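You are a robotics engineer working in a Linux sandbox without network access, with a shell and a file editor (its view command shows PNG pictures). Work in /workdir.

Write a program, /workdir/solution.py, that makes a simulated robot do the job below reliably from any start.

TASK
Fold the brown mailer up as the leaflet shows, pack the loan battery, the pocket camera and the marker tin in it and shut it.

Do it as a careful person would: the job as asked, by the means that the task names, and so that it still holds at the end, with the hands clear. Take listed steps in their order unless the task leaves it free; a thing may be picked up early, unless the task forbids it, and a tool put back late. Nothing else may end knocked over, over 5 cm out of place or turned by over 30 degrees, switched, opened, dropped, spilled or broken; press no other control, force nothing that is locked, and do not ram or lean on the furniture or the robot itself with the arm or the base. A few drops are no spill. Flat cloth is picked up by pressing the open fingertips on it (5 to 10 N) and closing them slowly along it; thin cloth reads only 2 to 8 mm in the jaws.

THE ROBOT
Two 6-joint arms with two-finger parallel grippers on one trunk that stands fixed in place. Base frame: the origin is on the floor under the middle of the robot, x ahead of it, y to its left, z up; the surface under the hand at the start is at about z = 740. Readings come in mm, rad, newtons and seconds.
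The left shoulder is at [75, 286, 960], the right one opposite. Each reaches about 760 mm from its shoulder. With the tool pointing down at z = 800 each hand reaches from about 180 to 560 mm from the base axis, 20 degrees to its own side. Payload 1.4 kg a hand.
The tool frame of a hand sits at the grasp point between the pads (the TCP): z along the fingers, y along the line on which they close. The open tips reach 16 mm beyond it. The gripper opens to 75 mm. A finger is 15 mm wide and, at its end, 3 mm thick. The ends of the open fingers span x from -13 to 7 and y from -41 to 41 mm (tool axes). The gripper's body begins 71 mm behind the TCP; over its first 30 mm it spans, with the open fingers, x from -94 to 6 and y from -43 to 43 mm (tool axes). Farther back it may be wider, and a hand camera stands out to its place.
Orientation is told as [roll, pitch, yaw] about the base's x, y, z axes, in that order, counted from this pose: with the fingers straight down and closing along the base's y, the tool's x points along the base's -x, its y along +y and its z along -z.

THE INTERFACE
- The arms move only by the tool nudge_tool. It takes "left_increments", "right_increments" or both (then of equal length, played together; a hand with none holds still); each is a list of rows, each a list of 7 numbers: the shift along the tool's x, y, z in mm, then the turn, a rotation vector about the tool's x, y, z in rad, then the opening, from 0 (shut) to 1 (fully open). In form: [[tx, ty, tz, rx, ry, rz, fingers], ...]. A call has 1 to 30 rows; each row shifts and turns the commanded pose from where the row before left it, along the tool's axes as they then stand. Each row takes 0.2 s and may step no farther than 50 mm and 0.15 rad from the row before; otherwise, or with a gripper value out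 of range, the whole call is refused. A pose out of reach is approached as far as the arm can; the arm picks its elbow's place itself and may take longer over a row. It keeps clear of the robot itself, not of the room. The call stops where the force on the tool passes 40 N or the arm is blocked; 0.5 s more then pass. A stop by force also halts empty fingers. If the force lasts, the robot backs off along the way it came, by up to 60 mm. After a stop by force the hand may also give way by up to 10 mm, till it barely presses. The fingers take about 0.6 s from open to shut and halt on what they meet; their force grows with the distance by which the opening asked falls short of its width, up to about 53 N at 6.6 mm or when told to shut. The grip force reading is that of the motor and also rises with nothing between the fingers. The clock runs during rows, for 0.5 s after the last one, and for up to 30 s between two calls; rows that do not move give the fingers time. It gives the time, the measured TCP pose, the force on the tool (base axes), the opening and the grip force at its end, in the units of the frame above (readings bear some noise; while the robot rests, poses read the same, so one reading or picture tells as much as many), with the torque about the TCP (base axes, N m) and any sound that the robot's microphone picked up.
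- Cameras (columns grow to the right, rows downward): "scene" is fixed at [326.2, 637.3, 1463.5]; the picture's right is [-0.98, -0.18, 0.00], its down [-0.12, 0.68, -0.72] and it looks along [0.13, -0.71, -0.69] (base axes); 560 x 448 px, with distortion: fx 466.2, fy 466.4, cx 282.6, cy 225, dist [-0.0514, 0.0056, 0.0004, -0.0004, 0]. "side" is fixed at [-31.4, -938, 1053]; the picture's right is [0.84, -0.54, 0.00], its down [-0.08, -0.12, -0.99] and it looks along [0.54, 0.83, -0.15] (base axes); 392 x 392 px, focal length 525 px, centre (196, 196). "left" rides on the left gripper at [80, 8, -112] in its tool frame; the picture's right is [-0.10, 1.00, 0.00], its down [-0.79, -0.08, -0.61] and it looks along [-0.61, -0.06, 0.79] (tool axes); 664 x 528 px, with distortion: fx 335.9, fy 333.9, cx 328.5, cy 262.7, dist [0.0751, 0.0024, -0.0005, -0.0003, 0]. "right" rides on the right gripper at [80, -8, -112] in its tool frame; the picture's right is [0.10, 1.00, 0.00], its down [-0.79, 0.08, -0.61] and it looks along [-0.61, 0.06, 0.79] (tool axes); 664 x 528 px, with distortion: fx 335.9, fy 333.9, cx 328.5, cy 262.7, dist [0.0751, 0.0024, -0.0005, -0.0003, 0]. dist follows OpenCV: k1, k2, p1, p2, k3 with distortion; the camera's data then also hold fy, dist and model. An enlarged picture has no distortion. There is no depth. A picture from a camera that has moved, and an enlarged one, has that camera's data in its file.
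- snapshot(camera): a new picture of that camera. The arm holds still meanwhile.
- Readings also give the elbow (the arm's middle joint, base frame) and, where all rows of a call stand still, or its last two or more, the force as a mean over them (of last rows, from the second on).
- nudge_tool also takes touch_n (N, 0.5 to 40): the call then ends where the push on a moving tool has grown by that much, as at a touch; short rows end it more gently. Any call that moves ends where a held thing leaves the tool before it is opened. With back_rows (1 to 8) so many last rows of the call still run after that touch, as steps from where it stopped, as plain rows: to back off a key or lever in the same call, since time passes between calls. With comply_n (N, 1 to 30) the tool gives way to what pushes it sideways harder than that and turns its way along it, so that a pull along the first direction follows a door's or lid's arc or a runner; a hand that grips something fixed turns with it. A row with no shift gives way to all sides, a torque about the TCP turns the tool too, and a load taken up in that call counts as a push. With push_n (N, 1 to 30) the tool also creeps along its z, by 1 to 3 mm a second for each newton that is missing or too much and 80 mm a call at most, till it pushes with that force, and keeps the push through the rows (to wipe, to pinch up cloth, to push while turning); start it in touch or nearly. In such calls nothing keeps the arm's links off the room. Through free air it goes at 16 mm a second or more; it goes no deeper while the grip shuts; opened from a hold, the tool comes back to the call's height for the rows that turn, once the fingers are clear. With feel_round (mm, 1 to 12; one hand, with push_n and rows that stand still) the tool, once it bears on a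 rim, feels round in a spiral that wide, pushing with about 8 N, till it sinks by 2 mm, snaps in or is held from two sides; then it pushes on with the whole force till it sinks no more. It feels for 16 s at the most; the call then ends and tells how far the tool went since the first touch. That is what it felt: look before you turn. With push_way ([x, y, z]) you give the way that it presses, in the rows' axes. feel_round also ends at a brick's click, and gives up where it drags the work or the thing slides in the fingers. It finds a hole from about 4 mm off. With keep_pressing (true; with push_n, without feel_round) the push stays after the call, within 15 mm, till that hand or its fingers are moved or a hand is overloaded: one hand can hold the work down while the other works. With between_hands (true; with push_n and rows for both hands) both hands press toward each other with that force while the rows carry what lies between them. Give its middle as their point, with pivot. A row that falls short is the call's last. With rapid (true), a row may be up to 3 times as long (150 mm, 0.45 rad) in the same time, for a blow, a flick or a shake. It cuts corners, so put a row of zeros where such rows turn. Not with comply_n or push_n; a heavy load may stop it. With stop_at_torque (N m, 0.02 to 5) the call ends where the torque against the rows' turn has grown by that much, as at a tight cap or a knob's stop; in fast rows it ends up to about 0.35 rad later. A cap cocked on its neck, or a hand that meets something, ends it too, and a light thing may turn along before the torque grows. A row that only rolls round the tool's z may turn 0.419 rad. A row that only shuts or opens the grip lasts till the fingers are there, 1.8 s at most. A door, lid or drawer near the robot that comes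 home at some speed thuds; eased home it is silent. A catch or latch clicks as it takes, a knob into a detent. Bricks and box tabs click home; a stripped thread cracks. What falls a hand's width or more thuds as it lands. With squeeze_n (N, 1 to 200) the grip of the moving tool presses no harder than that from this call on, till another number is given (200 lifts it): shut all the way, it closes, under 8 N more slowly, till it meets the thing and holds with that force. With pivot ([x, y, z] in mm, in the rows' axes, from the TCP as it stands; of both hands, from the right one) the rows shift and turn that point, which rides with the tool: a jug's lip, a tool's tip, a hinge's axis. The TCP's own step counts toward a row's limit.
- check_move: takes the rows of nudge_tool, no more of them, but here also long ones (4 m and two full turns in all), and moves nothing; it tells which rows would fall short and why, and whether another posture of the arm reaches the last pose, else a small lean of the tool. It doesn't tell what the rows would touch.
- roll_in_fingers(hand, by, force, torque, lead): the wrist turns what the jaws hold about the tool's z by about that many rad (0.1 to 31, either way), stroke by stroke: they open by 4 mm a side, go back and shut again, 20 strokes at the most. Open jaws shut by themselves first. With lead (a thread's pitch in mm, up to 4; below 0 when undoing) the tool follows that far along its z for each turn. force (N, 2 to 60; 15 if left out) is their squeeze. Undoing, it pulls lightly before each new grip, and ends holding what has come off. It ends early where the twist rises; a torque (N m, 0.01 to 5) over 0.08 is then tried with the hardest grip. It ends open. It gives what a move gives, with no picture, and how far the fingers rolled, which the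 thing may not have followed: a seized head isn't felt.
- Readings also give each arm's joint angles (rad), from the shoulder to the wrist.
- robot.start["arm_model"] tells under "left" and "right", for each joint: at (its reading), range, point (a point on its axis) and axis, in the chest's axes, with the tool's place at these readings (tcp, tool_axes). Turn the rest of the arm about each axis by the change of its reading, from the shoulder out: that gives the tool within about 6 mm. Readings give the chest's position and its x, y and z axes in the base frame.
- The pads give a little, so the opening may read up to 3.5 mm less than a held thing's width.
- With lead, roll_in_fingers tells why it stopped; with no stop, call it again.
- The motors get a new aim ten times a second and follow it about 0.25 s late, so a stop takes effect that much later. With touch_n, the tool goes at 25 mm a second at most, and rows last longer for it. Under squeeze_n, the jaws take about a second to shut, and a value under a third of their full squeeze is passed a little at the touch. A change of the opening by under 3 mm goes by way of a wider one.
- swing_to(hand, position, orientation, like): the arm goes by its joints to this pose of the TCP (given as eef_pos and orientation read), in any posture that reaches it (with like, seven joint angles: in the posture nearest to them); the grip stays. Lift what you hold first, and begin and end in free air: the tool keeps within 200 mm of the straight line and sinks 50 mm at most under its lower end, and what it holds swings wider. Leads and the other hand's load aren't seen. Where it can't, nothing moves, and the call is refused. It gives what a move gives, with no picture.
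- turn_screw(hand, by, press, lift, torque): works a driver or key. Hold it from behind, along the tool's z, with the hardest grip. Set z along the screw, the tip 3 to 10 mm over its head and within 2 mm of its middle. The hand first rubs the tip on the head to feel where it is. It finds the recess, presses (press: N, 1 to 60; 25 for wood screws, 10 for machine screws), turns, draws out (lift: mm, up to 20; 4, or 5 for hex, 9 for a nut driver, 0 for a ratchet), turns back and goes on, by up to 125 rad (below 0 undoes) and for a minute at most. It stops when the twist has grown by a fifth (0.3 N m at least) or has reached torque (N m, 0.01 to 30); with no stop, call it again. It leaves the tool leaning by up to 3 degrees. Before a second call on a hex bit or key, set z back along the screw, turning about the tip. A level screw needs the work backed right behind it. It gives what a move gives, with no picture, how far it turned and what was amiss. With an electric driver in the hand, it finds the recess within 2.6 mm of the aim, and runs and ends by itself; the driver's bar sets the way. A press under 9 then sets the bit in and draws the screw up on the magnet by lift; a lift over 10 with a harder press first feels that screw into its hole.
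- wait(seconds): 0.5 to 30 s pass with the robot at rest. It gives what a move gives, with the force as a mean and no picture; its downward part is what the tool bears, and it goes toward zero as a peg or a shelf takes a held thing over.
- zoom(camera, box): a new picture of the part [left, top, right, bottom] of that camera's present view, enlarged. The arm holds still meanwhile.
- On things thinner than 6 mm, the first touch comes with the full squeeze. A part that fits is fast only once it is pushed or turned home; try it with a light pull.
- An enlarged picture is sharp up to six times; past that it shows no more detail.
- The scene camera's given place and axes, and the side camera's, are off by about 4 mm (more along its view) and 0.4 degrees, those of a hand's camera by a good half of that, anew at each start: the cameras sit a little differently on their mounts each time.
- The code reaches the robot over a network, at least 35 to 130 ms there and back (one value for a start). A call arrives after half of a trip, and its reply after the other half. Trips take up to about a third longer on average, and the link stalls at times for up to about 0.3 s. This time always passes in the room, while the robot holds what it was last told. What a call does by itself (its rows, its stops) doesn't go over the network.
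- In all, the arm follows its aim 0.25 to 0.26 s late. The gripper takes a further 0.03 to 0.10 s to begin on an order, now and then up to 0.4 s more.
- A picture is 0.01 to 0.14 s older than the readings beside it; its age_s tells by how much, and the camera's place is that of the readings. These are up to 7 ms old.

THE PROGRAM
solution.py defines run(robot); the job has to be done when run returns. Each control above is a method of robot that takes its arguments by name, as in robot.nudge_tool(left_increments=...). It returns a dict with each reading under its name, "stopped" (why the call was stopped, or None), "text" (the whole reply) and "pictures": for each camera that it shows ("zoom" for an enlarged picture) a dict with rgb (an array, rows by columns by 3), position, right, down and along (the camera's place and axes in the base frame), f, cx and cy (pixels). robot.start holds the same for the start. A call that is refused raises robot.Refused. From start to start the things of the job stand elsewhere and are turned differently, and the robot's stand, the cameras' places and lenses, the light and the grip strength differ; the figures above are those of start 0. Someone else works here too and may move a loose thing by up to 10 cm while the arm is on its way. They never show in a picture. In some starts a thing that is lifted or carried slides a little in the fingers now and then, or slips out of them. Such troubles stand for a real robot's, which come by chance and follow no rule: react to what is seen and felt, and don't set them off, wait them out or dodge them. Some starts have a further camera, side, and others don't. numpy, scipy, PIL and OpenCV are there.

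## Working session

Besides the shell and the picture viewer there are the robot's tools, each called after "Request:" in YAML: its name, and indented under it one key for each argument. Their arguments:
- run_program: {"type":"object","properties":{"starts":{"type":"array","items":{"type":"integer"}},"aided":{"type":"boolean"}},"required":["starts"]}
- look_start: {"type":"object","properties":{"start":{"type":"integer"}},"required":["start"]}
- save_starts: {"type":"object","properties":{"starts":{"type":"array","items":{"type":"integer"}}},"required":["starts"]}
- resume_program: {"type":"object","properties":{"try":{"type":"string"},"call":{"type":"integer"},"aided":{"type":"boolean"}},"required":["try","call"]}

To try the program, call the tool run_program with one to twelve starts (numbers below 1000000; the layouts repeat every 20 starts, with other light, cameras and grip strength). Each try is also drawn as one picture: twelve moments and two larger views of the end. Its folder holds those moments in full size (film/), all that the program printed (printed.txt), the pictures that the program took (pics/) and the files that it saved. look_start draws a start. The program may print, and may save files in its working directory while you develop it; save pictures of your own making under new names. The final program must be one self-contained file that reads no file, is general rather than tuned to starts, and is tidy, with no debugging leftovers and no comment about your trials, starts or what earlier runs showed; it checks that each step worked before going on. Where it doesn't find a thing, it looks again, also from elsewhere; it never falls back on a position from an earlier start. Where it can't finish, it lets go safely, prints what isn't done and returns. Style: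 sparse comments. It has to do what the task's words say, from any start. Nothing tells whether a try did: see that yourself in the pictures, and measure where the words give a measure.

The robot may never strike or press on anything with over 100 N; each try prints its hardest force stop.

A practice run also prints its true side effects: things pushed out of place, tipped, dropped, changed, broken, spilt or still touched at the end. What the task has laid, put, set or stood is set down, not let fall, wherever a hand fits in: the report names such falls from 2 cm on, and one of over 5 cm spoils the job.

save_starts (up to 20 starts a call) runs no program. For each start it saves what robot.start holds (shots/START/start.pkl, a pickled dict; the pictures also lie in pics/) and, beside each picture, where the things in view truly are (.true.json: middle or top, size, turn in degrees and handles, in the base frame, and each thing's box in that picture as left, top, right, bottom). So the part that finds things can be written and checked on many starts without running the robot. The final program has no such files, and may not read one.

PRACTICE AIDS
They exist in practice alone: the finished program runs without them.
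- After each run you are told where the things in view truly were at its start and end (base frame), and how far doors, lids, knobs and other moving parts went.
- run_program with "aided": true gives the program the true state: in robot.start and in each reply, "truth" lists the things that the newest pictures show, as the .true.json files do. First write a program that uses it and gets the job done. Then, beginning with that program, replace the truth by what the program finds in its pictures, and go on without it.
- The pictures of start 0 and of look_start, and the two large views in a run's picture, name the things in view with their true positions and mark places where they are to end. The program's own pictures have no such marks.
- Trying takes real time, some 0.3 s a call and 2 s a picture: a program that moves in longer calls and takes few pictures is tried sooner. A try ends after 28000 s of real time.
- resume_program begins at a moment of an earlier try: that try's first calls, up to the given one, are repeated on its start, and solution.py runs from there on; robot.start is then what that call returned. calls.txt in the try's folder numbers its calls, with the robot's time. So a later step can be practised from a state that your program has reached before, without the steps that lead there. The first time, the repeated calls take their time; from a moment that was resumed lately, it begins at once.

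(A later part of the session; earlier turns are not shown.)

```bash
cd /workdir/dev; cat h_items.py
```

```text
# ---------------------------------------------------------------- seeing the three things
# A thing's frame: origin on the table under its middle (the camera's: of its body), x along its length or its lens.

# Its shapes are (kind, length, width, height): as it stands at first, and as it may lie after a fall.

THINGS = {'battery': (('battery', 70, 40, 26), ('battery', 70, 26, 40)),
          'camera': (('camera', 36, 36, 28), ('camera', 36, 28, 36)),
          'tin': (('tin', 46, 46, 24), ('bare tin', 46, 46, 24), ('wheel', 46, 24, 46))}
CIRCLE = np.array([[*way(a), 0] for a in range(0, 360, 15)])


def footprint(shape):
    kind, length, width, _ = shape
    if 'tin' in kind:
        return CIRCLE[::3] * width / 2
    body = [[x * length / 2, y * width / 2, 0] for x in (-1, 0, 1) for y in (-1, 0, 1)]
    return np.array(body + [[36, -11, 0], [36, 11, 0]] * (kind == 'camera'))


def yellowness(rgb):
    red, blue = tints(rgb)
    return np.clip((-blue - 0.4) / 0.4, 0, 1) * (red > -0.1) * (red < 0.36) * (rgb[..., 1] > 35)


def is_red(rgb):
    red, blue = tints(rgb)
    return (red > 0.42) & (abs(blue + 0.07) < 0.2) & (rgb[..., 0] > 60)


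def is_grey(rgb, least=45):
    red, blue = tints(rgb)
    return (red > -0.26) & (red < 0.12) & (abs(blue + 0.02) < 0.13) & (rgb[..., 1] > least)


def is_black(rgb, white):
    return np.clip((0.5 - rgb.max(-1) / white) / 0.12, 0, 1) * (tints(rgb)[0] > -0.28)


def likeness(view, shape, tries, reach):
    """How well the shape fits the picture at each (x, y, yaw), from 0 to 1; its edges may be off by the reach."""
    kind, length, width, height = shape
    turns, at = Rotation.from_euler('z', -tries[:, 2:]).as_matrix(), np.column_stack([tries[:, :2], np.full(len(tries), TABLE)])
    toward = ((view.place[:3, 3] - at)[:, None] * turns[:, :2]).sum(2) / (view.place[2, 3] - TABLE)

    def colours(points):
        return view.colours(view.project(at[:, None] + np.array(points, float) @ turns))

    def on_wheel(radius, angles, offsets):
        angle, y = np.transpose(list(itertools.product(np.radians(angles), offsets)))
        angle = angle + np.arctan(toward[:, :1]) * np.where(radius > 23, 1, 0.5)
        return is_grey(colours(np.stack([radius * np.sin(angle), y + 0 * angle, 23 + radius * np.cos(angle)], 2)), 70)
    if kind == 'wheel':
        inner, outer = (on_wheel(23, range(-30, 31, 10), (-y, y)) for y in (12 - reach, 12.5 + reach))
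        return (inner & ~outer).mean(1) * (1 - on_wheel(24 + reach, (-90, 90), (-6, 0, 6)).mean(1))
    rim, out = (CIRCLE * width / 2, CIRCLE) if 'tin' in kind else edge_samples(np.array(symmetric([(length / 2, -width / 2),
                                                                                                    (length / 2, width / 2)])), 5)
    if kind == 'battery':
        facing = ((view.place[:3, 3] - at[:, None] - rim @ turns) * (out @ turns)).sum(2) > 0
        rim = rim + np.where(facing, 0, height)[..., None] * UP
        inner, outer = (yellowness(colours(rim + k * out)) for k in (-min(reach, 2.5), reach))
        return np.sqrt(np.clip(inner - outer, 0, 1).mean(1))
    inner, outer = (colours(rim + height * UP + k * reach * out) for k in (-1, 1))
    step = np.log(inner / outer)
    edge = np.minimum(1, abs(step.mean(2)) / 0.25 + step.std(2) / 0.05) * is_grey(inner, 50)
    top = colours(np.vstack([CIRCLE[::3] * r for r in (4, 8, 12)]) + height * UP)
    if 'tin' in kind:
        return edge.mean(1) * (np.minimum(1, is_red(top).mean(1) / 0.4) if kind == 'tin' else is_grey(top, 60).mean(1))
    light, axis = np.median(top[..., 1], 1)[:, None], height / 2 + 10
    barrel = np.array([(x, y, axis - abs(y) / 3) for x in (24, 28, 32) for y in (-6, 0, 6)])
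    lens, *others = (is_black(colours(barrel @ rot(k * np.pi / 2 * UP).T), light).mean(1) for k in range(4))
    stray = np.max(np.array(others) * (np.array([toward[:, 1], -toward[:, 0], -toward[:, 1]]) < 0.15), 0)
    beyond = is_black(colours([(54, y, axis) for y in (-6, 0, 6)]), light).mean(1)
    edge *= ((step.mean(2) > 0) | ~is_grey(outer)) * (1 - yellowness(outer))
    return edge.mean(1) * is_grey(top, 85).mean(1) * (0.5 + 0.5 * lens) * (1 - 0.18 * beyond) * (1 - 0.15 * stray)


def fit_thing(view, shape, place):
    """The thing's place near a guess, and how well it fits there."""
    x = vec(*place[:2, 3], yaw_of(place))
    steps = np.stack(np.meshgrid(range(-2, 3), range(-2, 3), [0] if 'tin' in shape[0] else range(-2, 3)), -1).reshape(-1, 3)
    for size, reach in ((3, 4), (1.5, 2.5), (0.8, 1.6)):
        tries = x + steps * size * [1, 1, 0.03]
        scores = likeness(view, shape, tries, reach)
        x = np.average(tries, 0, np.exp((scores - scores.max()) / 0.03))
    return planar(*x), likeness(view, shape, x[None], 2.5)[0]


def find_shape(view, shape, allowed):
    """The best place for a shape among the allowed cells of the grid, and how well it fits."""
    kind, rgb = shape[0], from_above(view, shape[3])
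    if kind == 'battery':
        likely = share_of(yellowness(rgb) > 0.8, 55) > 0.15
    elif kind == 'tin':
        likely = share_of(is_red(rgb), 18) > 0.3
    else:
        likely = (share_of(is_grey(rgb, 70), 20) > 0.7) & ((share_of(rgb.max(2) < 75, 70) > 0.02) | (kind != 'camera'))
        likely &= share_of(yellowness(rgb) > 0.8, 48) < 0.12
    spots = GRID[::2, ::2][likely & allowed][:, :2]
    if not len(spots):
        return np.eye(4), 0.0
    yaws = np.radians([0] if 'tin' in kind else np.arange(0, 360, 15) if kind == 'camera' else np.arange(0, 180, 10))
    scores = np.array([likeness(view, shape, np.column_stack([spots, np.full(len(spots), yaw)]), 4) for yaw in yaws])
    fits = []
    for _ in range(3):
        i, j = np.unravel_index(scores.argmax(), scores.shape)
        fits.append(fit_thing(view, shape, planar(*spots[j], yaws[i])))
        scores[:, np.linalg.norm(spots - spots[j], axis=1) < 12] = 0
    return max(fits, key=lambda fit: fit[1])


def share_of(mask, size):
    return cv2.blur(np.float32(mask), (int(size / GRID_STEP),) * 2)[::2, ::2]


def find_thing(bench, view, name, near=None, least=0.72):
    """The thing's place, how well it fits, and its shape; or None. Off the mat it is only looked for near a given spot."""
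    cells, ground = GRID[::2, ::2], from_above(view)
    allowed = share_of(is_mat(ground) | is_card(ground), 100) > 0.12
    if near is not None:
        allowed |= np.linalg.norm(cells[..., :2] - near[:2], axis=2) < 125
    allowed &= np.linalg.norm(cells - view.place[:3, 3], axis=2) < 2.1 * (view.place[2, 3] - TABLE)
    allowed &= cells[..., 0] > bench.table.edge + 10
    fits = []
    for i, shape in enumerate(THINGS[name] if name in bench.fallen else THINGS[name][:1]):
        place, share = find_shape(view, shape, allowed)
        fits.append((place, share - 0.03 * (i > 0), shape))
        for other in set(bench.things) - {name}:
            allowed &= np.linalg.norm(cells - bench.things[other][:3, 3], axis=2) > 32
    best = max(fits, key=lambda fit: fit[1])
    return best if best[1] > least else None


# ---------------------------------------------------------------- handling the things

PACKING_LEAN = 33
HAND_BULK = np.array([*itertools.product((6, -19, -44, -69, -94), (-43, 0, 43), (-71, -90)),
                      *itertools.product((-75, -14), (-25, 25), (-115, -145, -175, -205, -240)),
                      *itertools.product((68, 106), (-24, 24), (-102, -138)), (15, 0, -120), (42, 0, -120)], float)


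def hand_points(T, width):
    fingers = FINGERS[::5] + np.sign(FINGERS[::5, 1:2]) * [0, width / 2, 0]
    return apply(T, np.vstack([fingers, fingers * [1, -1, 1], HAND_BULK]))


def raised_card(bench):
    frames = stacked(bench.place, bench.angles)[EDGE_PANEL[::2]]
    card = np.einsum('nij,nj->ni', frames[:, :3, :3], EDGE_POINTS[::2]) + frames[:, :3, 3]
    return np.vstack([card[card[:, 2] > TABLE + 12], [[0, 0, 0]]])


def room(bench, s, T, width, ignore=None):
    """What a hand has to spare at a pose and above it, as a share of what it should have: in reach, from robot, mailer and things."""
    reach = min(bench.rig[HAND[s]].solve(shifted(T, z * UP))[1] / 0.3 for z in (0, 60))
    if reach < 0:
        return reach
    P = hand_points(T, width)
    others = [apply(place, footprint(bench.shapes[name]) + z * UP) for name, place in bench.things.items() if name != ignore for z in (12, bench.shapes[name][3])]
    card = cdist(np.vstack([P + z * UP for z in (0, 40, 80)]), raised_card(bench)).min()
    return min(reach, (P[:, 0].min() - 175) / 25, (card - 16) / 16, (cdist(P, np.vstack([*others, [[0, 0, 0]]])).min() - 8) / 12)


def beside(bench, s):
    return bench.tip(s, (235, -10, 140), (10, 30, 0))


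def travel(bench, s, T, grip, clear):
    """Brings a hand to a pose by the simplest of several ways that keeps it off the mailer."""
    rig, hand, card = bench.rig, HAND[s], raised_card(bench)

    def spare(X):
        return min(cdist(hand_points(X, 75), card).min(), 20 + 300 * rig[hand].solve(X)[1])

    def rank(route):
        height, *stops = route
        poses = []
        for A, B in zip([rig[hand].target] + stops, stops):
            up, down = raised(A, height), raised(B, height)
            poses += between(A, up, 25) + [row[0] for row in rig.sweep(hand, down, start=up)] + between(down, B, 25)
        return min(enough, *map(spare, poses))
    enough = min(32, spare(rig[hand].target) - 3, spare(T) - 3)
    height, *stops = max(((clear, T), (clear, beside(bench, s), T), (clear + 70, T), (clear + 70, beside(bench, s), T), (clear + 150, T)), key=rank)
    if height > clear or len(stops) > 1:
        note('detour', height, len(stops))
    for stop in stops:
        bench.bring(s, stop, grip, 0, height)


def grasp_pose(place, turn, lean, tilt=0.0):
    R = place[:3, :3] @ rot([0, 0, np.radians(turn)]) @ rot([np.radians(tilt), 0, 0]) @ leaning(0, lean)
    return pose(R, place[:3, 3] + (15 + 6 * way(lean)[1]) * UP - R @ [0, 0, 9])


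def grasps(bench, name, place, packing):
    """The ways to grasp a thing there, best first, as (room, side, turn, lean)."""
    kind, found = bench.shapes[name][0], []
    turns = range(0, 360, 20 if 'tin' in kind else 90 if kind == 'camera' and not packing else 180)
    for s, hand in HAND.items():
        across = max(0, s * place[1, 3])
        for turn in turns if across < 130 else ():
            aside = abs(wrap(yaw_of(place) + np.radians(turn - heading_to(hand, place[:3, 3]))))
            for lean in (PACKING_LEAN,) if packing else (PACKING_LEAN, 20, 6, 41, 49):
                if aside < 2.1 and distance_to(hand, place[:3, 3]) < 720:
                    spare = room(bench, s, grasp_pose(place, turn, lean), opening_for(bench.shapes[name], turn), name)
                    rank = min(spare, 1) - 0.1 * aside - abs(lean - 28) / 100 - across / 200 - 0.5 * (name == 'camera' and turn % 180 > 0)
                    found.append((rank, spare, s, turn, lean))
    return [grasp[1:] for grasp in sorted(found, reverse=True) if grasp[1] > 0.1]


def width_for(shape, turn):
    return 54 if shape[0] == 'camera' and turn % 180 else shape[2]


def opening_for(shape, turn):
    return min(75, width_for(shape, turn) + 24)


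def gripped(shape, place, turn):
    """The spot of a thing that comes between the fingers."""
    return place @ pose(p=[9 * (width_for(shape, turn) == 54), 0, 0])


def go_round(bench, s, grip=None):
    """Takes a hand to the side of the mailer, if its lid is up."""
    if bench.angles['back'] > 45 and gap(bench.rig[HAND[s]].target, parked(HAND[s]))[0] > 20:
        travel(bench, s, beside(bench, s), grip, 110)


def look_at(bench, spot, distance):
    """A picture of a spot by the hand that is nearer to it; None if it cannot get there."""
    s = 1 if spot[1] < bench.place[1, 3] else -1
    for farther, lean, twist in [(d, lean, twist) for d in (0, 50, 110) for twist in (0, -45, 45) for lean in (-15, 5, 25)]:
        T = viewpoint(bench.rig, HAND[s], vec(*spot[:2], TABLE), distance + farther, lean, twist)
        if T is not None and room(bench, s, T, 75) > 0.4:
            if bench.reached(s)[0] < 150:
                go_round(bench, s)
            travel(bench, s, T, 1.0, 100)
            return bench.rig.look(HAND[s])
    return None


def locate(bench, name):
    """Finds a thing with a hand camera: where it was, else where the scene camera shows it, else all over the mat."""
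    table, last = bench.table, bench.things.pop(name)[:3, 3] if name in bench.things else None

    def spots():
        if last is not None:
            yield last, 220
            yield last, 330
        found = find_thing(bench, bench.rig.look('scene', vec(table.edge + 220, table.middle, TABLE), 380), name, last)
        if found is not None:
            yield found[0][:3, 3], 220
        for y in (table.right + 70, table.left - 70, table.middle):
            for x in (90, 260, 420):
                yield vec(table.edge + x, y), 330
    for least in (0.72, 0.55):
        for spot, distance in spots():
            for again in range(3):
                view = look_at(bench, spot, distance)
                found = None if view is None else find_thing(bench, view, name, last, least)
                if found is None:
                    break
                off = np.linalg.norm(found[0][:2, 3] - spot[:2])
                if off < 10 or found[1] > 0.84 and (off < 45 or again):
                    bench.things[name], _, bench.shapes[name] = found
                    return
                spot, distance = found[0][:3, 3], 220 + 50 * (off < 45)
        bench.fallen.add(name)
    raise Unfinished('the ' + name + ' was not found')


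def take(bench, name, s, turn, lean):
    """Grasps and lifts a thing, if it is still where it was seen."""
    rig, hand, place = bench.rig, HAND[s], bench.things[name]
    T = grasp_pose(gripped(bench.shapes[name], place, turn), turn, lean)
    travel(bench, s, shifted(T, 45 * UP), opening_for(bench.shapes[name], turn) / 75, 80)
    now, share = fit_thing(rig.look(hand), bench.shapes[name], place)
    note('hover', name, round(share, 2), difference(inv(place) @ now)[[0, 1, 5]] * [1, 1, 57])
    if share < 0.45 or gap(now, place)[0] > 9:
        raise Mishap('it has moved')
    bench.go(s, T, step=10)
    rig.grasp(hand, 30)
    bench.go(s, shifted(T, 14 * UP), step=7)
    check_hold(bench, name, s, turn)


def check_hold(bench, name, s, turn):
    note('width', name, bench.rig.width(HAND[s]))
    if abs(bench.rig.width(HAND[s]) + 1.5 - width_for(bench.shapes[name], turn)) > 5:
        raise Mishap('it is not in the fingers')


def put(bench, name, s, turn, T, spare, above):
    travel(bench, s, shifted(T, above * UP), None, 72)
    check_hold(bench, name, s, turn)
    bench.go(s, shifted(T, 10 * UP), shifted(T, -2 * UP), step=7)
    note('put', name, bench.rig[HAND[s]].pose[:3, 3] - T[:3, 3])
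    if gap(T, bench.rig[HAND[s]].pose)[0] > 14:
        bench.go(s, shifted(T, above * UP))
        raise Mishap('something is in the way')
    bench.go(s, min(1.0, (width_for(bench.shapes[name], turn) + 2 * spare) / 75))
    bench.go(s, shifted(T, (above + 15) * UP), step=12)


def carry(bench, name, grasp, place, into_box=False, tilt=0.0):
    """Takes a thing to a place; where that fails with the thing in the hand, it is put back."""
    s, turn, lean = grasp
    bench.rig.dropped = None
    try:
        take(bench, name, s, turn, lean)
        if into_box:
            go_round(bench, s)
        put(bench, name, s, turn, grasp_pose(gripped(bench.shapes[name], place, turn), turn, lean, tilt), *((2.2, 62) if into_box else (7, 35)))
    except Mishap:
        if bench.rig[HAND[s]].grip == 0 and bench.rig.width(HAND[s]) > 15:
            T = grasp_pose(gripped(bench.shapes[name], bench.things[name], turn), turn, lean)
            if gap(T, bench.rig[HAND[s]].target)[0] > 30:
                if into_box:
                    go_round(bench, s)
                travel(bench, s, shifted(T, 35 * UP), None, 72)
            bench.go(s, T, 1.0, step=8)
        if bench.rig.dropped is not None:
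            bench.things[name] = planar(*bench.rig.dropped[:2, 3], 0)
            bench.fallen.add(name)
        raise
    bench.things[name] = place


# ---------------------------------------------------------------- making room

class Table:
    """The mat, and how far each spot of it is from anything else."""

    def __init__(self, views, blank):
        mat = np.any([is_mat(from_above(view)) for view in views], 0) | (blank_mask(blank, GRID.shape[:2], GRID[0, 0, :2], GRID_STEP) > 0)
        _, labels, stats, _ = cv2.connectedComponentsWithStats(cv2.morphologyEx(np.uint8(mat), cv2.MORPH_OPEN, np.ones((7, 7), np.uint8)))
        mat = labels == 1 + stats[1:, 4].argmax()
        x, y = GRID[..., 0], GRID[..., 1]
        bare = mat & (cv2.dilate(blank_mask(blank, mat.shape, GRID[0, 0, :2], GRID_STEP), np.ones((11, 11), np.uint8)) == 0)
        self.edge = x[bare.sum(1) > 25, 0].min() - 12
        self.right, self.left = y[0, bare.sum(0) > 25][[0, -1]]
        self.middle = (self.right + self.left) / 2
        near = (x > self.edge) & (x < self.edge + 395) & (y > self.right - 12) & (y < self.left + 45)
        self.clearance = cv2.distanceTransform(np.uint8((near | mat) & (x > self.edge)), cv2.DIST_L2, 3) * GRID_STEP

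    def spare(self, points):
        rows, columns = np.moveaxis(np.int32((points[..., :2] - GRID[0, 0, :2]) / GRID_STEP), -1, 0)
        return self.clearance[np.clip(rows, 0, len(GRID) - 1), np.clip(columns, 0, GRID.shape[1] - 1)]


# Where the blank lies and the hands pass low, as (u, u, v, v) in the mailer frame, with +u on the leading side.
BLANK_ZONES = ((-204, 204, -52, 52), (-141, 141, -103, 103), (-132, 132, 103, 200), (-84, 84, 200, 249))
BACK_ZONES = BLANK_ZONES + ((-266, 238, -60, 60), (100, 305, 122, 238), (130, 215, 60, 122))
SIDE_ZONES = ((-266, 376, -76, 26), (-266, 238, -76, 60), (-238, 232, -76, 100), (-212, 212, -103, 152), (215, 320, -190, -130),
              (-95, 95, -130, -103))


def outside(points, zones):
    """How far points lie outside all zones, each given as (mailer place, leading side, rectangles)."""
    least = np.full(points.shape[:-1], np.inf)
    for place, s, boxes in zones:
        u, v, _ = np.moveaxis(apply(inv(place), points), -1, 0)
        for u0, u1, v0, v1 in boxes:
            du, dv = np.maximum(u0 - s * u, s * u - u1), np.maximum(v0 - v, v - v1)
            least = np.minimum(least, np.minimum(np.maximum(du, dv), 0) + np.hypot(np.maximum(du, 0), np.maximum(dv, 0)))
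    return least


def find_spot(bench, name, grasp, zones, wishes):
    """Where a hand can set a thing down outside the zones, best also outside the wished ones, and pick it up for packing."""
    s, turn, lean = grasp
    hand, spots = HAND[s], GRID[::4, ::4].reshape(-1, 3)
    spots = spots[(bench.table.spare(spots) > 30) & (abs(distance_to(hand, spots.T) - 420) < 240) & (s * spots[:, 1] < 60)]
    spots = spots[outside(spots, zones) > 20]
    others = [place[:3, 3] for other, place in bench.things.items() if other != name]
    apart = cdist(spots, others + [np.zeros(3)]).min(1)
    options = []
    for aside in (0, -30, 30, -60, 60):
        yaws = np.radians(heading_to(hand, spots.T) + aside - turn)
        points = spots[:, None] + np.einsum('nij,kj->nki', Rotation.from_euler('z', yaws[:, None]).as_matrix(), footprint(bench.shapes[name]))
        far = np.clip((spots[:, 0] - bench.table.edge - 330) / 3, 0, 15)
        spare = np.minimum(outside(points, zones), bench.table.spare(points) - 6 - far[:, None]).min(1)
        rank = np.minimum(spare, 15) + np.clip(outside(points, wishes).min(1), -10, 15) - abs(aside) / 30
        rank -= np.linalg.norm(spots - bench.things[name][:3, 3], axis=1) / 150
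        rank -= np.clip(100 - apart, 0, None) / 2
        free = (spare > 2) & (apart > 78)
        options += [(r, *spot[:2], yaw) for r, spot, yaw in zip(rank[free], spots[free], yaws[free])]
    for _, *where in sorted(options, reverse=True)[:900]:
        place = planar(*where)
        if room(bench, s, grasp_pose(gripped(bench.shapes[name], place, turn), turn, lean), width_for(bench.shapes[name], turn) + 14, name) > 0.3:
            if grasps(bench, name, place, True):
                return place
    return None


def move_aside(bench, name, zones, wishes=()):
    for _, *grasp in grasps(bench, name, bench.things[name], False)[:4]:
        place = find_spot(bench, name, grasp, zones, wishes)
        if place is not None:
            return carry(bench, name, grasp, place)
    draw_nearer(bench, name)


def draw_nearer(bench, name, press=4.0):
    """Presses the fingertips on a thing that cannot be grasped where it is, and slides it to a better place."""
    place, options = bench.things[name], []
    others = [other[:3, 3] for key, other in bench.things.items() if key != name] + [np.zeros(3)]
    for (s, hand), lean, aside in itertools.product(HAND.items(), (20, 38, 52), range(-90, 91, 30)):
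        heading = heading_to(hand, place[:3, 3])
        R, along = leaning(heading, lean), -vec(*way(heading + aside), 0)
        T = pose(R, place[:3, 3] + bench.shapes[name][3] * UP - 6 * along - R @ PAD)
        track = place[:3, 3] + np.outer((25, 50, 75), along)
        spare = min(*(room(bench, s, shifted(T, d * along), 0, name) for d in (0, 75)), (bench.table.spare(track[-1]) - 20) / 20,
                    (cdist(track, others).min() - 62) / 15, (cdist(track, raised_card(bench)).min() - 50) / 20)
        if spare > 0 and s * place[1, 3] < 130:
            good = bool(grasps(bench, name, shifted(place, 75 * along), False))
            options.append((good + min(spare, 1) - abs(aside) / 120, len(options), s, T, along))
    if not options:
        raise Mishap('there is no way to move it aside')
    *_, s, T, along = max(options)
    note('draw nearer', name, s, along)
    travel(bench, s, shifted(T, 20 * UP), 0.0, 80)
    bench.go(s, T, -press * UP, step=10)
    bench.go(s, press * (0.5 * along - UP), shifted(T, 75 * along), step=7)
    bench.go(s, FREE, shifted(T, 70 * along + 50 * UP))
    bench.things[name] = shifted(place, 70 * along)


def clear_zones(bench, zones, wishes=()):
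    """Moves the things out of the zones."""
    def in_the_way(name):
        return outside(apply(bench.things[name], footprint(bench.shapes[name])), zones).min() < 1
    if not any(in_the_way(name) for name in THINGS):
        return
    if bench.holds:
        bench.let_go()
    bench.park()
    for name in list(THINGS) * 4:
        if in_the_way(name):
            try:
                locate(bench, name)
                if in_the_way(name):
                    move_aside(bench, name, zones, wishes)
                    locate(bench, name)
            except Mishap as mishap:
                print('While trying to move the ' + name + ':', mishap)
                bench.let_go()
            for s in HAND:
                go_round(bench, s)
            bench.park()
    if any(in_the_way(name) for name in THINGS):
        raise Unfinished('could not make room for folding')
```

```bash
cd /workdir/dev; cat d_rig.py e_setup.py f_track.py
```

```text
# ---------------------------------------------------------------- the two arms

class Unfinished(Exception):
    """The job cannot be finished."""


class Mishap(Exception):
    """A step went wrong; it may be tried again."""


# An arm's errors: joint offsets, tool, base, link lengths, sag under its weight, play in the first joint.
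ERROR_SPREAD = np.r_[[0.02, 0.02, 0.02, 0.05, 0.05, 0.05], [1.5] * 3, [0.004] * 3, [5, 5, 3, 0.008, 0.008, 1e-4], [1.5] * 2,
                     [0.001, 0.002, 0.004, 0.004], 0.001]
ERROR_USUAL = np.r_[np.zeros(6), -1, np.zeros(13), [0.0005, 0.002, 0.004, 0.001], -0.0015]
SLACK = np.radians([0.15, 0.32, 0.3, 0.24, 0.22, 0.21])
TIP = vec(0, 0, 15.6)
FREE = np.zeros(3)


class Arm:
    """One arm's command and its calibration. Poses are true poses in the base frame unless named otherwise."""
    contact = TIP
    lost = False
    trims = 0

    def __init__(self, hand, start):
        self.hand = hand
        self.command = reading_of(start, hand)
        self.mount = inv(self.command) @ View(start['pictures'][hand]).given
        self.error = ERROR_USUAL.copy()
        self.lead = np.zeros(6)
        self.trim = np.zeros(6)
        self.aim = self.q = joints_of(start, hand)
        self.grip = 1.0
        self.push = np.zeros(3)

    def true(self, q, error=None, way=0.0):
        e = self.error if error is None else error
        sag = np.r_[e[24] * way, e[20:24] * (weight_torques(q) - [0, 9, 4, 0, 0, 0])[1:5], 0]
        return chain(self.hand, q + e[:6] + sag, e[12:18], e[18:20])[-1] @ nudged(e[6:12])

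    def solve(self, T):
        """Joint readings for a pose, and their margin to the limits."""
        q = inverse(self.hand, T)[0] - self.error[:6]
        for _ in range(3):
            q, margin = inverse(self.hand, T @ inv(self.true(q)) @ forward(self.hand, q))
        return q, margin

    @property
    def way(self):
        return self.lead[0] / SLACK[0]

    @property
    def pose(self):
        return self.true(self.q, way=self.way)

    @property
    def target(self):
        return self.true(self.aim)

    def row(self, T, grip, push):
        """The nudge row to a pose. Each joint's aim leads by its friction, and by what the push at the tips needs."""
        q = self.solve(T)[0]
        self.lead = np.clip(self.lead + 2 * (q - self.aim), -SLACK, SLACK)
        give = push @ jacobian(self.hand, q, self.contact) / 1000 / STIFFNESS
        command = forward(self.hand, np.clip(q + self.lead + self.trim + give, JOINT_LOW, JOINT_HIGH))
        step = inv(self.command) @ command
        shift, turn = step[:3, 3], rotvec(step[:3, :3])
        share = min(1.0, 49 / (np.linalg.norm(shift) + 1e-9), 0.148 / (np.linalg.norm(turn) + 1e-9))
        self.command = self.command @ pose(rot(share * turn), share * shift)
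        self.aim, self.grip, self.push = q, grip, push
        return [float(x) for x in (*(share * shift), *(share * turn), np.clip(grip, 0, 1))]


class Rig:
    def __init__(self, robot):
        self.robot = robot
        self.reply = robot.start
        self.arms = {hand: Arm(hand, robot.start) for hand in HANDS}
        self.gains = {}
        self.sightings, self.places = [], []
        self.clicks, self.dropped = 0, None
        self.scene = View(robot.start['pictures']['scene']).given
        self.scene_error = np.eye(4)

    def __getitem__(self, hand):
        return self.arms[hand]

    def read(self, reply):
        self.reply = reply
        self.clicks += 'click' in str(reply.get('heard'))
        for hand, arm in self.arms.items():
            arm.q = (joints_of(reply, hand) + inverse(hand, reading_of(reply, hand))[0]) / 2

    def play(self, paths, **options):
        """Runs lists of (pose, opening, push), one a row."""
        count = max(len(path) for path in paths.values())
        for first in range(0, count, 30):
            rows = {hand + '_increments': [self[hand].row(*path[min(i, len(path) - 1)])
                                           for i in range(first, min(count, first + 30))]
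                    for hand, path in paths.items()}
            self.read(self.robot.nudge_tool(**rows, **options))
            for hand, arm in self.arms.items():
                arm.lost |= hand + ' hand out of reach' in self.reply['text']
            if self.reply['stopped']:
                return self.carry_on(paths, first)

    def carry_on(self, paths, first):
        """A stop makes both arms' commands their measured poses. Where only a grip was lost, the rest is played all the same."""
        why = self.reply['stopped']
        for hand, arm in self.arms.items():
            arm.command, arm.lost = reading_of(self.reply, hand), True
        if 'left the tool' not in why:
            for arm in self.arms.values():
                arm.aim, arm.lead, arm.push = arm.q, np.zeros(6), FREE
            raise Mishap(why)
        note('LEFT', why[:40])
        self.dropped = self['left' if 'left hand' in why else 'right'].pose
        done = first + int(re.search(r'\d+', why).group())
        rest = {hand: paths.get(hand, [(arm.target, arm.grip, arm.push)]) for hand, arm in self.arms.items()}
        self.play({hand: path[done:] or path[-1:] for hand, path in rest.items()})

    def wait(self, seconds):
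        self.read(self.robot.wait(seconds=seconds))

    def settle(self, hand):
        """In free air: brings the arm to where it was sent, and trims its command by what the readings show."""
        arm = self[hand]
        for attempt in range(6):
            goal = arm.target
            distance = gap(goal, arm.pose)[0]
            loaded = arm.grip == 0 and self.width(hand) > 10
            if not arm.lost and distance < (12 if loaded else 6):
                if not loaded:
                    arm.trim = arm.trim + (arm.aim - arm.q) * max(0.15, 1 / (arm.trims + 2))
                    arm.trims += 1
                return
            note('settle', hand, arm.lost, round(distance, 1))
            if attempt % 3 == 2 or arm.lost and attempt:
                arm.command = forward(hand, arm.q + arm.lead + arm.trim)
                arm.aim, arm.lost, arm.trims = arm.q, False, 0
                self.move(hand, goal)
            self.wait(0.8)
        if gap(arm.target, arm.pose)[0] > 15:
            raise Mishap('the arm does not get there')

    def line(self, hand, *stops, step=25, turn=0.11):
        """Straight legs through the stops. A stop is a pose, an opening, a push, or a tuple of those."""
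        arm = self[hand]
        now, path = [arm.grip, arm.push, arm.target], []
        for stop in stops:
            new = list(now)
            for part in stop if isinstance(stop, tuple) else (stop,):
                new[np.ndim(part)] = part
            distance, angle = gap(now[2], new[2])
            n = int(np.ceil(max(distance / step, angle / turn, abs(new[0] - now[0]) * 3, np.linalg.norm(new[1] - now[1]) / 4, 0.5)))
            path += [(blend(now[2], new[2], t), now[0] + (new[0] - now[0]) * t, now[1] + (new[1] - now[1]) * t)
                     for t in np.arange(1, n + 1) / n]
            now = new
        return path

    def sweep(self, hand, goal, grip=None, start=None):
        """A path that is straight in the joint angles."""
        arm = self[hand]
        a, b = arm.aim if start is None else arm.solve(start)[0], arm.solve(goal)[0]
        fine = [arm.true(q) for q in np.linspace(a, b, 9)]
        steps = np.array([gap(A, B) for A, B in zip(fine, fine[1:])])
        n = int(np.ceil(max(8 * (steps / [38, 0.125]).max(), abs(b - a).max() / 0.16, 0.5)))
        low = min(fine[0][2, 3], fine[-1][2, 3]) - TABLE
        return [(raised(arm.true(q), low), arm.grip if grip is None else grip, FREE) for q in np.linspace(a, b, n + 1)[1:]]

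    def move(self, hand, *stops, **pace):
        self.play({hand: self.line(hand, *stops, **pace)})

    def force(self, hand):
        return np.array(self.reply[hand + '_contact_force'], float)

    def width(self, hand):
        return self.reply[hand + '_grip_width']

    def grasp(self, hand, squeeze):
        """Shuts the fingers where they are; returns the width of what they hold."""
        self.play({hand: [(self[hand].target, 0.0, FREE)] * 6}, squeeze_n=squeeze)
        return self.width(hand)

    def look(self, camera, spot=None, radius=None):
        """A picture of a camera; of the scene camera also one that is enlarged round a spot."""
        if spot is None:
            picture = self.robot.snapshot(camera=camera)['pictures'][camera]
        else:
            whole = View(self.robot.start['pictures'][camera], self.scene_error @ self.scene)
            size = vec(*whole.rgb.shape[1::-1]) - 1
            half = size * min(0.5, radius * whole.focal[0] / np.linalg.norm(spot - whole.place[:3, 3]) / size[1])
            middle = np.clip(whole.project(spot), half, size - half)
            picture = self.robot.zoom(camera=camera, box=np.r_[middle - half, middle + half].tolist())['pictures']['zoom']
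        if camera not in self.gains:
            self.gains[camera] = colour_gains(View(picture))
        view = View(picture, None, self.gains[camera])
        view.place = self[camera].pose @ self[camera].mount if camera in HANDS else self.scene_error @ view.given
        return view

    def calibrate(self, blank):
        """Fits the arms' errors and the blank's places to all sightings; returns its newest place."""
        n, places = len(ERROR_SPREAD), self.places + [blank]
        noise = np.diag(np.r_[np.full(3, 0.4), np.full(3, 0.0015)] ** 2)

        def place(index, y):
            return places[index] @ planar(*(y * [8, 8, 0.016]), 0)

        def miss(sighting, y):
            hand, q, way, index, seen, _ = sighting
            camera = self[hand].true(q, ERROR_USUAL + y[:n] * ERROR_SPREAD, way) @ self[hand].mount
            return difference(inv(camera) @ place(index, y[n:]) @ inv(seen))
        x = np.r_[np.concatenate([(self[hand].error - ERROR_USUAL) / ERROR_SPREAD for hand in HANDS]), np.zeros(3 * len(places))]
        for turn in range(5):
            normal, slope, sizes = np.eye(len(x)), x.copy(), []
            for sighting in self.sightings:
                own = np.r_[HANDS.index(sighting[0]) * n + np.arange(n), 2 * n + 3 * sighting[3] + np.arange(3)]
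                r = miss(sighting, x[own])
                J = np.column_stack([miss(sighting, x[own] + d) - r for d in 0.01 * np.eye(n + 3)]) / 0.01
                weight = np.linalg.inv(sighting[5] + noise)
                sizes.append(np.sqrt(r @ weight @ r / 6))
                weight /= 1 + (sizes[-1] / 3) ** 2 if turn > 1 else 1
                normal[np.ix_(own, own)] += J.T @ weight @ J
                slope[own] += J.T @ weight @ r
            x -= np.linalg.solve(normal, slope)
        for hand, y in zip(HANDS, x[:2 * n].reshape(2, n)):
            self[hand].error = ERROR_USUAL + y * ERROR_SPREAD
        note('misfit', len(sizes), np.sort(sizes))
        self.places = [place(i, y) for i, y in enumerate(x[2 * n:].reshape(-1, 3))]
        return self.places[-1]


def raised(T, height):
    return shifted(T, max(0, TABLE + height - T[2, 3]) * UP)


def tool_axes(z, x):
    z = unit(z)
    x = unit(np.asarray(x, float) - z * np.dot(x, z))
    return np.column_stack([x, np.cross(z, x), z])


def leaning(heading, lean, twist=0.0):
    """Tool axes, in degrees: the fingers lean toward a heading; untwisted, the camera trails that heading."""
    return rot([0, 0, np.radians(heading)]) @ rot([0, -np.radians(lean), 0]) @ rot([0, 0, np.radians(twist)]) @ DOWN_AXES


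def parked(hand):
    return pose(leaning(0, 0), [290, 330 * SIDE[hand], 960])


# ---------------------------------------------------------------- finding the blank

BLANK_MIDDLE = vec(0, 50, 0)


def viewpoint(rig, hand, spot, distance, lean, twist):
    """A pose from which the hand camera has a spot in the free part of its picture."""
    shoulder = vec(60, 300 * SIDE[hand], 0)
    heading = np.degrees(np.arctan2(*(spot - shoulder)[1::-1]))
    for more in range(0, 45, 5):
        R = leaning(heading, lean + more, twist)
        T = pose(R, spot - distance * R @ unit([-0.36, 0, 1]) - R @ rig[hand].mount[:3, 3])
        if rig[hand].solve(T)[1] > 0.12 and T[2, 3] > TABLE + 65 and apply(T, rig[hand].mount[:3, 3])[0] > 205:
            return T
    return None


def take_views(rig, hand, spot, stances):
    """Looks at a spot from each (distance, lean, twist) in reach; returns (joint angles, play, view) of each."""
    arm, views = rig[hand], []
    for stance in stances:
        T = viewpoint(rig, hand, spot, *stance)
        if T is not None:
            rig.play({hand: rig.sweep(hand, T, 1.0) + [(T, 1.0, FREE)]})
            rig.settle(hand)
            views.append((arm.q, arm.way, rig.look(hand)))
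    rig.play({hand: rig.sweep(hand, parked(hand))})
    return views


def add_sightings(rig, hand, views, blank):
    for q, play, view in views:
        view.place = rig[hand].true(q) @ rig[hand].mount
        seen = fit_blank(view, blank)
        if seen is not None:
            rig.sightings.append((hand, q, play, len(rig.places), *seen))


def align_scene(rig, blank):
    view = rig.look('scene', apply(blank, BLANK_MIDDLE), 260)
    seen = fit_blank(view, blank, 25)
    if seen is not None:
        shown = view.place @ seen[0]
        turn = about(apply(shown, BLANK_MIDDLE), wrap(yaw_of(blank) - yaw_of(shown)) * UP)
        rig.scene_error = shifted(turn, apply(blank, BLANK_MIDDLE) - apply(shown, BLANK_MIDDLE)) @ rig.scene_error
        note('scene', difference(inv(blank) @ rig.scene_error @ view.given @ seen[0]) * [1, 1, 1, 57, 57, 57])


def survey(rig):
    """Finds the blank, and calibrates both arms and their cameras on it."""
    rig.play({hand: rig.sweep(hand, parked(hand), 1.0) for hand in HANDS})
    pictures = [rig.look('scene')]
    for hand in HANDS:
        pictures += [view for *_, view in take_views(rig, hand, vec(460, 170 * SIDE[hand], TABLE), ((400, 0, 0),))]
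    blank, share = find_blank(pictures)
    if share < 0.5:
        raise Unfinished('the mailer was not found')
    for hand in HANDS:
        views = take_views(rig, hand, apply(blank, [0, 25, 0]),
                           ((300, 0, 0), (260, 10, 70), (260, 30, 20), (240, 25, -60), (250, 5, -85), (230, 10, 0)))
        mount = fit_mount([view for *_, view in views], rig[hand].mount)
        if mount is None:
            raise Unfinished('the fingers do not show in the hand camera')
        rig[hand].mount = mount
        add_sightings(rig, hand, views, blank)
    blank = rig.calibrate(blank)
    align_scene(rig, blank)
    return blank


def resurvey(rig, blank):
    """Calibrates further on the blank where it is going to be folded."""
    for hand in HANDS:
        add_sightings(rig, hand, take_views(rig, hand, apply(blank, [-30 * SIDE[hand], 20, 0]),
                                            ((330, 36, 0), (240, 35, -70), (230, 20, 50))), blank)
    blank = rig.calibrate(blank)
    align_scene(rig, blank)
    return blank


# ---------------------------------------------------------------- following the mailer as it is folded

NAMES = list(PANELS)
CORNERS = np.array([np.vstack([p[3], np.repeat(p[3][-1:], 13 - len(p[3]), 0)]) for p in PANELS.values()])


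def lineage(name):
    return [] if name is None else lineage(PANELS[name][0]) + [name]


def panel_edges():
    """Points along all outlines: place, outward normal, panel, and whether the card is cut there."""
    parts = [edge_samples(panel[3], 6) for panel in PANELS.values()]
    points, normals = (np.vstack(x) for x in zip(*parts))
    cut = ~np.any([inside(panel[3], points + 0.7 * normals) for panel in PANELS.values()], 0)
    return points + [0, 0, CARD / 2], normals, np.repeat(np.arange(len(parts)), [len(p[0]) for p in parts]), cut


EDGE_POINTS, EDGE_NORMALS, EDGE_PANEL, EDGE_CUT = panel_edges()
CARRIES = np.array([[a in lineage(b) for b in NAMES] for a in NAMES])


def first_hits(frames, eye, points):
    """How far along the line from the eye to each point (at 1) the nearest panel lies."""
    start = np.einsum('pk,pkj->pj', eye - frames[:, :3, 3], frames[:, :3, :3]) - [0, 0, CARD / 2]
    rays = (points - eye) @ frames[:, :3, :3]
    t = -start[:, 2:] / (rays[..., 2] + 1e-9)
    x, y = start[:, :1] + t * rays[..., 0], start[:, 1:2] + t * rays[..., 1]
    low, high = CORNERS.min(1), CORNERS.max(1)
    p, n = np.nonzero((t > 0) & (x > low[:, :1]) & (x < high[:, :1]) & (y > low[:, 1:]) & (y < high[:, 1:]))
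    a, b, x, y = CORNERS[p, :-1], CORNERS[p, 1:], x[p, n, None], y[p, n, None]
    b = np.concatenate([b[:, :-1], a[:, :1]], 1)
    rise = b[..., 1] - a[..., 1]
    hit = (((a[..., 1] > y) != (b[..., 1] > y))
           & (x < a[..., 0] + (y - a[..., 1]) * (b[..., 0] - a[..., 0]) / np.where(rise == 0, 1e-9, rise))).sum(1) % 2 == 1
    nearest = np.full(len(points), np.inf)
    np.minimum.at(nearest, n[hit], t[p, n][hit])
    return nearest


def edge_layers(view):
    """Per pixel: red tint, strength of lines, card, mat."""
    if not hasattr(view, 'layers'):
        smooth = cv2.GaussianBlur(view.rgb, (0, 0), 1.0)
        light = np.log(cv2.GaussianBlur(view.rgb[..., 1], (0, 0), 0.7) + 12)
        lines = cv2.GaussianBlur(np.hypot(*np.gradient(light)), (0, 0), 1.2)
        view.layers = np.dstack([np.clip(tints(view.rgb)[0], -0.55, 0.25), lines, is_card(smooth), is_mat(smooth)]).astype(np.float32)
    return view.layers


def match_edges(view, frames, reach, chosen=slice(None)):
    """For the model's edges in view: point, panel, normal, how far out along it the edge shows, if found, if it could be."""
    eye, F = view.place[:3, 3], frames[EDGE_PANEL[chosen]]
    P = np.einsum('nij,nj->ni', F[:, :3, :3], EDGE_POINTS[chosen]) + F[:, :3, 3]
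    out = np.einsum('nij,nj->ni', F[:, :3, :3], EDGE_NORMALS[chosen])
    along, distance = np.cross(F[:, :3, 2], out), np.linalg.norm(P - eye, axis=1)
    m = np.cross(P - eye, along) / distance[:, None]
    size = np.linalg.norm(m, axis=1)
    m *= (np.where((m * out).sum(1) < 0, -1, 1) / (size + 1e-9))[:, None]
    own, beyond = (first_hits(frames, eye, np.vstack([P - 0.3 * m, P + 3 * m])).reshape(2, -1) - 1) * distance
    outline = np.isinf(beyond)
    use = (own > -3) & (size > 0.3) & (outline | (EDGE_CUT[chosen] & (beyond > 4))) & ((P - eye) @ view.place[:3, 2] > 0.55 * distance)
    P, m, along, outline, F = (x[use] for x in (P, m, along, outline, F))
    if not len(P):
        return P, EDGE_PANEL[:0], m, np.zeros(0), np.zeros(0, bool), np.zeros(0, bool)
    step = max(0.4, reach / 20)
    side, half = int(round(max(2.4 / step, 2))), int(round(max(0.8 / step, 1)))
    offsets = step * np.arange(-int(reach / step) - side, int(reach / step) + side + 1)
    uv = view.project(P + (outline * CARD / 2 * abs((m * F[:, :3, 2]).sum(1)))[:, None] * m)
    across, tangent = view.project(P + m) - view.project(P), view.project(P + along) - view.project(P)
    line = np.float32(uv[:, None] + across[:, None] * offsets[:, None])
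    red, lines, card, mat = sum(cv2.remap(edge_layers(view), line + np.float32(k * tangent[:, None]), None, cv2.INTER_LINEAR)
                                for k in (-2, 0, 2)).transpose(2, 0, 1) / 3
    drop = (np.roll(red, half, 1) - np.roll(red, -half, 1))[:, side:-side] / 0.15
    ridge = (lines[:, side:-side] - (lines[:, :-2 * side] + lines[:, 2 * side:]) / 2) / 0.012
    score = np.where(outline[:, None], drop, ridge)
    valid = (card[:, :-2 * side] > 0.6) & (np.where(outline[:, None], mat, card)[:, 2 * side:] > 0.6) & (score > 1)
    valid[:, 1:-1] &= (score[:, 1:-1] >= score[:, :-2]) & (score[:, 1:-1] >= score[:, 2:])
    at, height = peaks(score, valid * np.exp(-0.7 * (offsets[side:-side] / reach) ** 2) * np.minimum(1, 4 / np.maximum(score, 1)))
    clear = (card + mat)[:, [0, -1]].min(1) > 0.6
    return P, EDGE_PANEL[chosen][use], m, offsets[side] + step * at, height > 0, clear & (outline | (card[:, -1] > 0.6))


def stacked(place, angles):
    return place @ np.array(list(panel_frames(angles).values()))


def support(views, place, angles, chosen=slice(None), reach=2.4):
    """The numbers of model edge points that the pictures confirm and that they refute."""
    matches = [match_edges(view, stacked(place, angles), reach, chosen) for view in views]
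    return sum(m[4].sum() for m in matches), sum((m[5] & ~m[4]).sum() for m in matches)


def lowest(name):
    return 0 if PANELS[name][0] == 'base' or 'top' in name else -25


def refine(views, place, angles, spreads, reaches, chosen=slice(None), slip=15.0):
    """Fits the place and the creases named in spreads to the edges; returns them with the standard errors."""
    free = [NAMES.index(name) for name in spreads]
    x0 = np.r_[place[:2, 3], np.degrees(yaw_of(place)), [angles.get(name, 0) for name in spreads]]
    x, prior = x0.copy(), np.diag(np.r_[slip, slip, slip / 2, list(spreads.values())] ** -2.0)
    for reach in reaches:
        frames = stacked(place, angles)
        P, panel, m, miss, found, _ = (np.concatenate(a) for a in zip(*[match_edges(view, frames, reach, chosen) for view in views]))
        P, panel, m, miss = P[found], panel[found], m[found], miss[found]
        turns = [(place[:3, 3], UP, True)] + [(apply(frames[i], PANELS[NAMES[i]][1]), frames[i, :3, :3] @ PANELS[NAMES[i]][2],
                                               CARRIES[i, panel]) for i in free]
        J = np.column_stack([m[:, :2]] + [(np.cross(axis, P - at) * m).sum(1) * moved * np.pi / 180 for at, axis, moved in turns])
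        step = np.zeros(len(x))
        for scale in np.array([0.8, 0.4, 0.25, 0.2]) * reach:
            weight = 0.25 / (1 + ((miss - J @ step) / max(scale, 0.6)) ** 2) / max(scale, 0.6) ** 2
            normal = J.T @ (J * weight[:, None]) + prior
            step = np.linalg.solve(normal, J.T @ (weight * miss) + prior @ (x0 - x))
        x = np.maximum(x + step, np.r_[[-np.inf] * 3, [lowest(name) for name in spreads]])
        place, angles = planar(x[0], x[1], np.radians(x[2])), {**angles, **dict(zip(spreads, x[3:]))}
    return place, angles, dict(zip(('x', 'y', 'yaw', *spreads), np.sqrt(np.diag(np.linalg.inv(normal)))))


def search(views, place, angles):
    """The place near a poor guess at which the most of the mailer falls on card."""
    points = np.vstack([apply(F, EDGE_POINTS[EDGE_PANEL == i][::4] - 4 * EDGE_NORMALS[EDGE_PANEL == i][::4])
                        for i, F in enumerate(panel_frames(angles).values())])
    shifts = np.stack(np.meshgrid(*[np.arange(-120, 121, 8.0)] * 2, [0]), -1).reshape(-1, 3)
    maps = [edge_layers(view)[..., 2] - 2 * edge_layers(view)[..., 3] for view in views]
    best = (-np.inf, place)
    for yaw in np.radians(np.arange(-60, 61, 5)):
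        turned = about(apply(place, points.mean(0)), yaw * UP) @ place
        P = apply(turned, points) + shifts[:, None]
        scores = sum(cv2.remap(m, np.float32(view.project(P)), None, cv2.INTER_NEAREST).mean(1) for m, view in zip(maps, views))
        scores = scores - np.linalg.norm(shifts, axis=1) / 2000 - abs(yaw) / 20
        best = max(best, (scores.max(), shifted(turned, shifts[scores.argmax()])), key=lambda x: x[0])
    return best[1]


def merit(views, place, angles, chosen=slice(None), reach=2.4):
    return np.dot(support(views, place, angles, chosen, reach), (1, -0.7))


def scan(views, place, angles, name, low, high):
    """The angle of a crease that fits the pictures best, and by how much it beats the present one."""
    chosen = CARRIES[NAMES.index(name), EDGE_PANEL] if 'outer' not in name or high > 40 else EDGE_PANEL == NAMES.index(name)
    tries = np.r_[angles[name], np.arange(low, high + 1, 5.0)]
    scores = [merit(views, place, {**angles, name: a}, chosen, 4) - abs(a - angles[name]) / 30 for a in tries]
    return tries[np.argmax(scores)], max(scores) - scores[0]


def follow(views, place, angles, ranges, locked, wary=False):
    """The mailer's place and crease angles. Creases named in ranges are searched there; the rest stay near their values."""
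    sure = ~CARRIES[[NAMES.index(name) for name in ranges if wary]].any(0)[EDGE_PANEL]
    place, angles, _ = refine(views, place, angles, {}, (30, 20, 12, 8, 5), sure)
    loose = {name: 3.0 for name in NAMES[1:] if abs(angles[name]) > 1 and name not in locked}
    for name, limits in ranges.items():
        angles, loose[name] = {**angles, name: scan(views, place, angles, name, *limits)[0]}, 8.0
    place, angles, _ = refine(views, place, angles, loose, (8, 5, 3, 2.4))
    doubted = {}
    for name in [name for name in NAMES[1:] if name not in locked and 'inner' not in name]:
        confirmed, refuted = support(views, place, angles, CARRIES[NAMES.index(name), EDGE_PANEL], 3)
        if refuted > 3 + 0.4 * confirmed:
            angle, gain = scan(views, place, angles, name, lowest(name), 150)
            if gain > 7 + abs(angle - angles[name]) / 8:
                angles, doubted[name] = {**angles, name: angle}, 8.0
    return refine(views, place, angles, {**loose, **doubted}, (8, 5, 3, 2.4) if doubted else (2.4,))


def track(views, place, angles, ranges, locked):
    """Follows the mailer from where it was. If the pictures do not bear that out, it may have moved far or tipped onto its lid."""
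    def guesses():
        yield place, angles, False
        yield place, angles, True
        for guess in [angles, {**angles, **{name: np.mean(limits) for name, limits in ranges.items()}}][:1 + bool(ranges)]:
            if 10 < guess['back'] < 55:
                yield place, {**guess, 'base': guess['back']}, False
            yield search(views, place, guess), guess, True
    fits = []
    for start, guess, wary in guesses():
        fit = follow(views, start, guess, ranges, locked, wary)
        confirmed, refuted = support(views, *fit[:2])
        note('support', confirmed, refuted)
        fits.append((confirmed - 0.7 * refuted - 6 * len(fits), fit))
        if confirmed > 30 + 1.8 * refuted:
            break
    place, angles, errors = max(fits, key=lambda fit: fit[0])[1]
    return place, {name: angles[name] for name in NAMES[1:]}, errors
```

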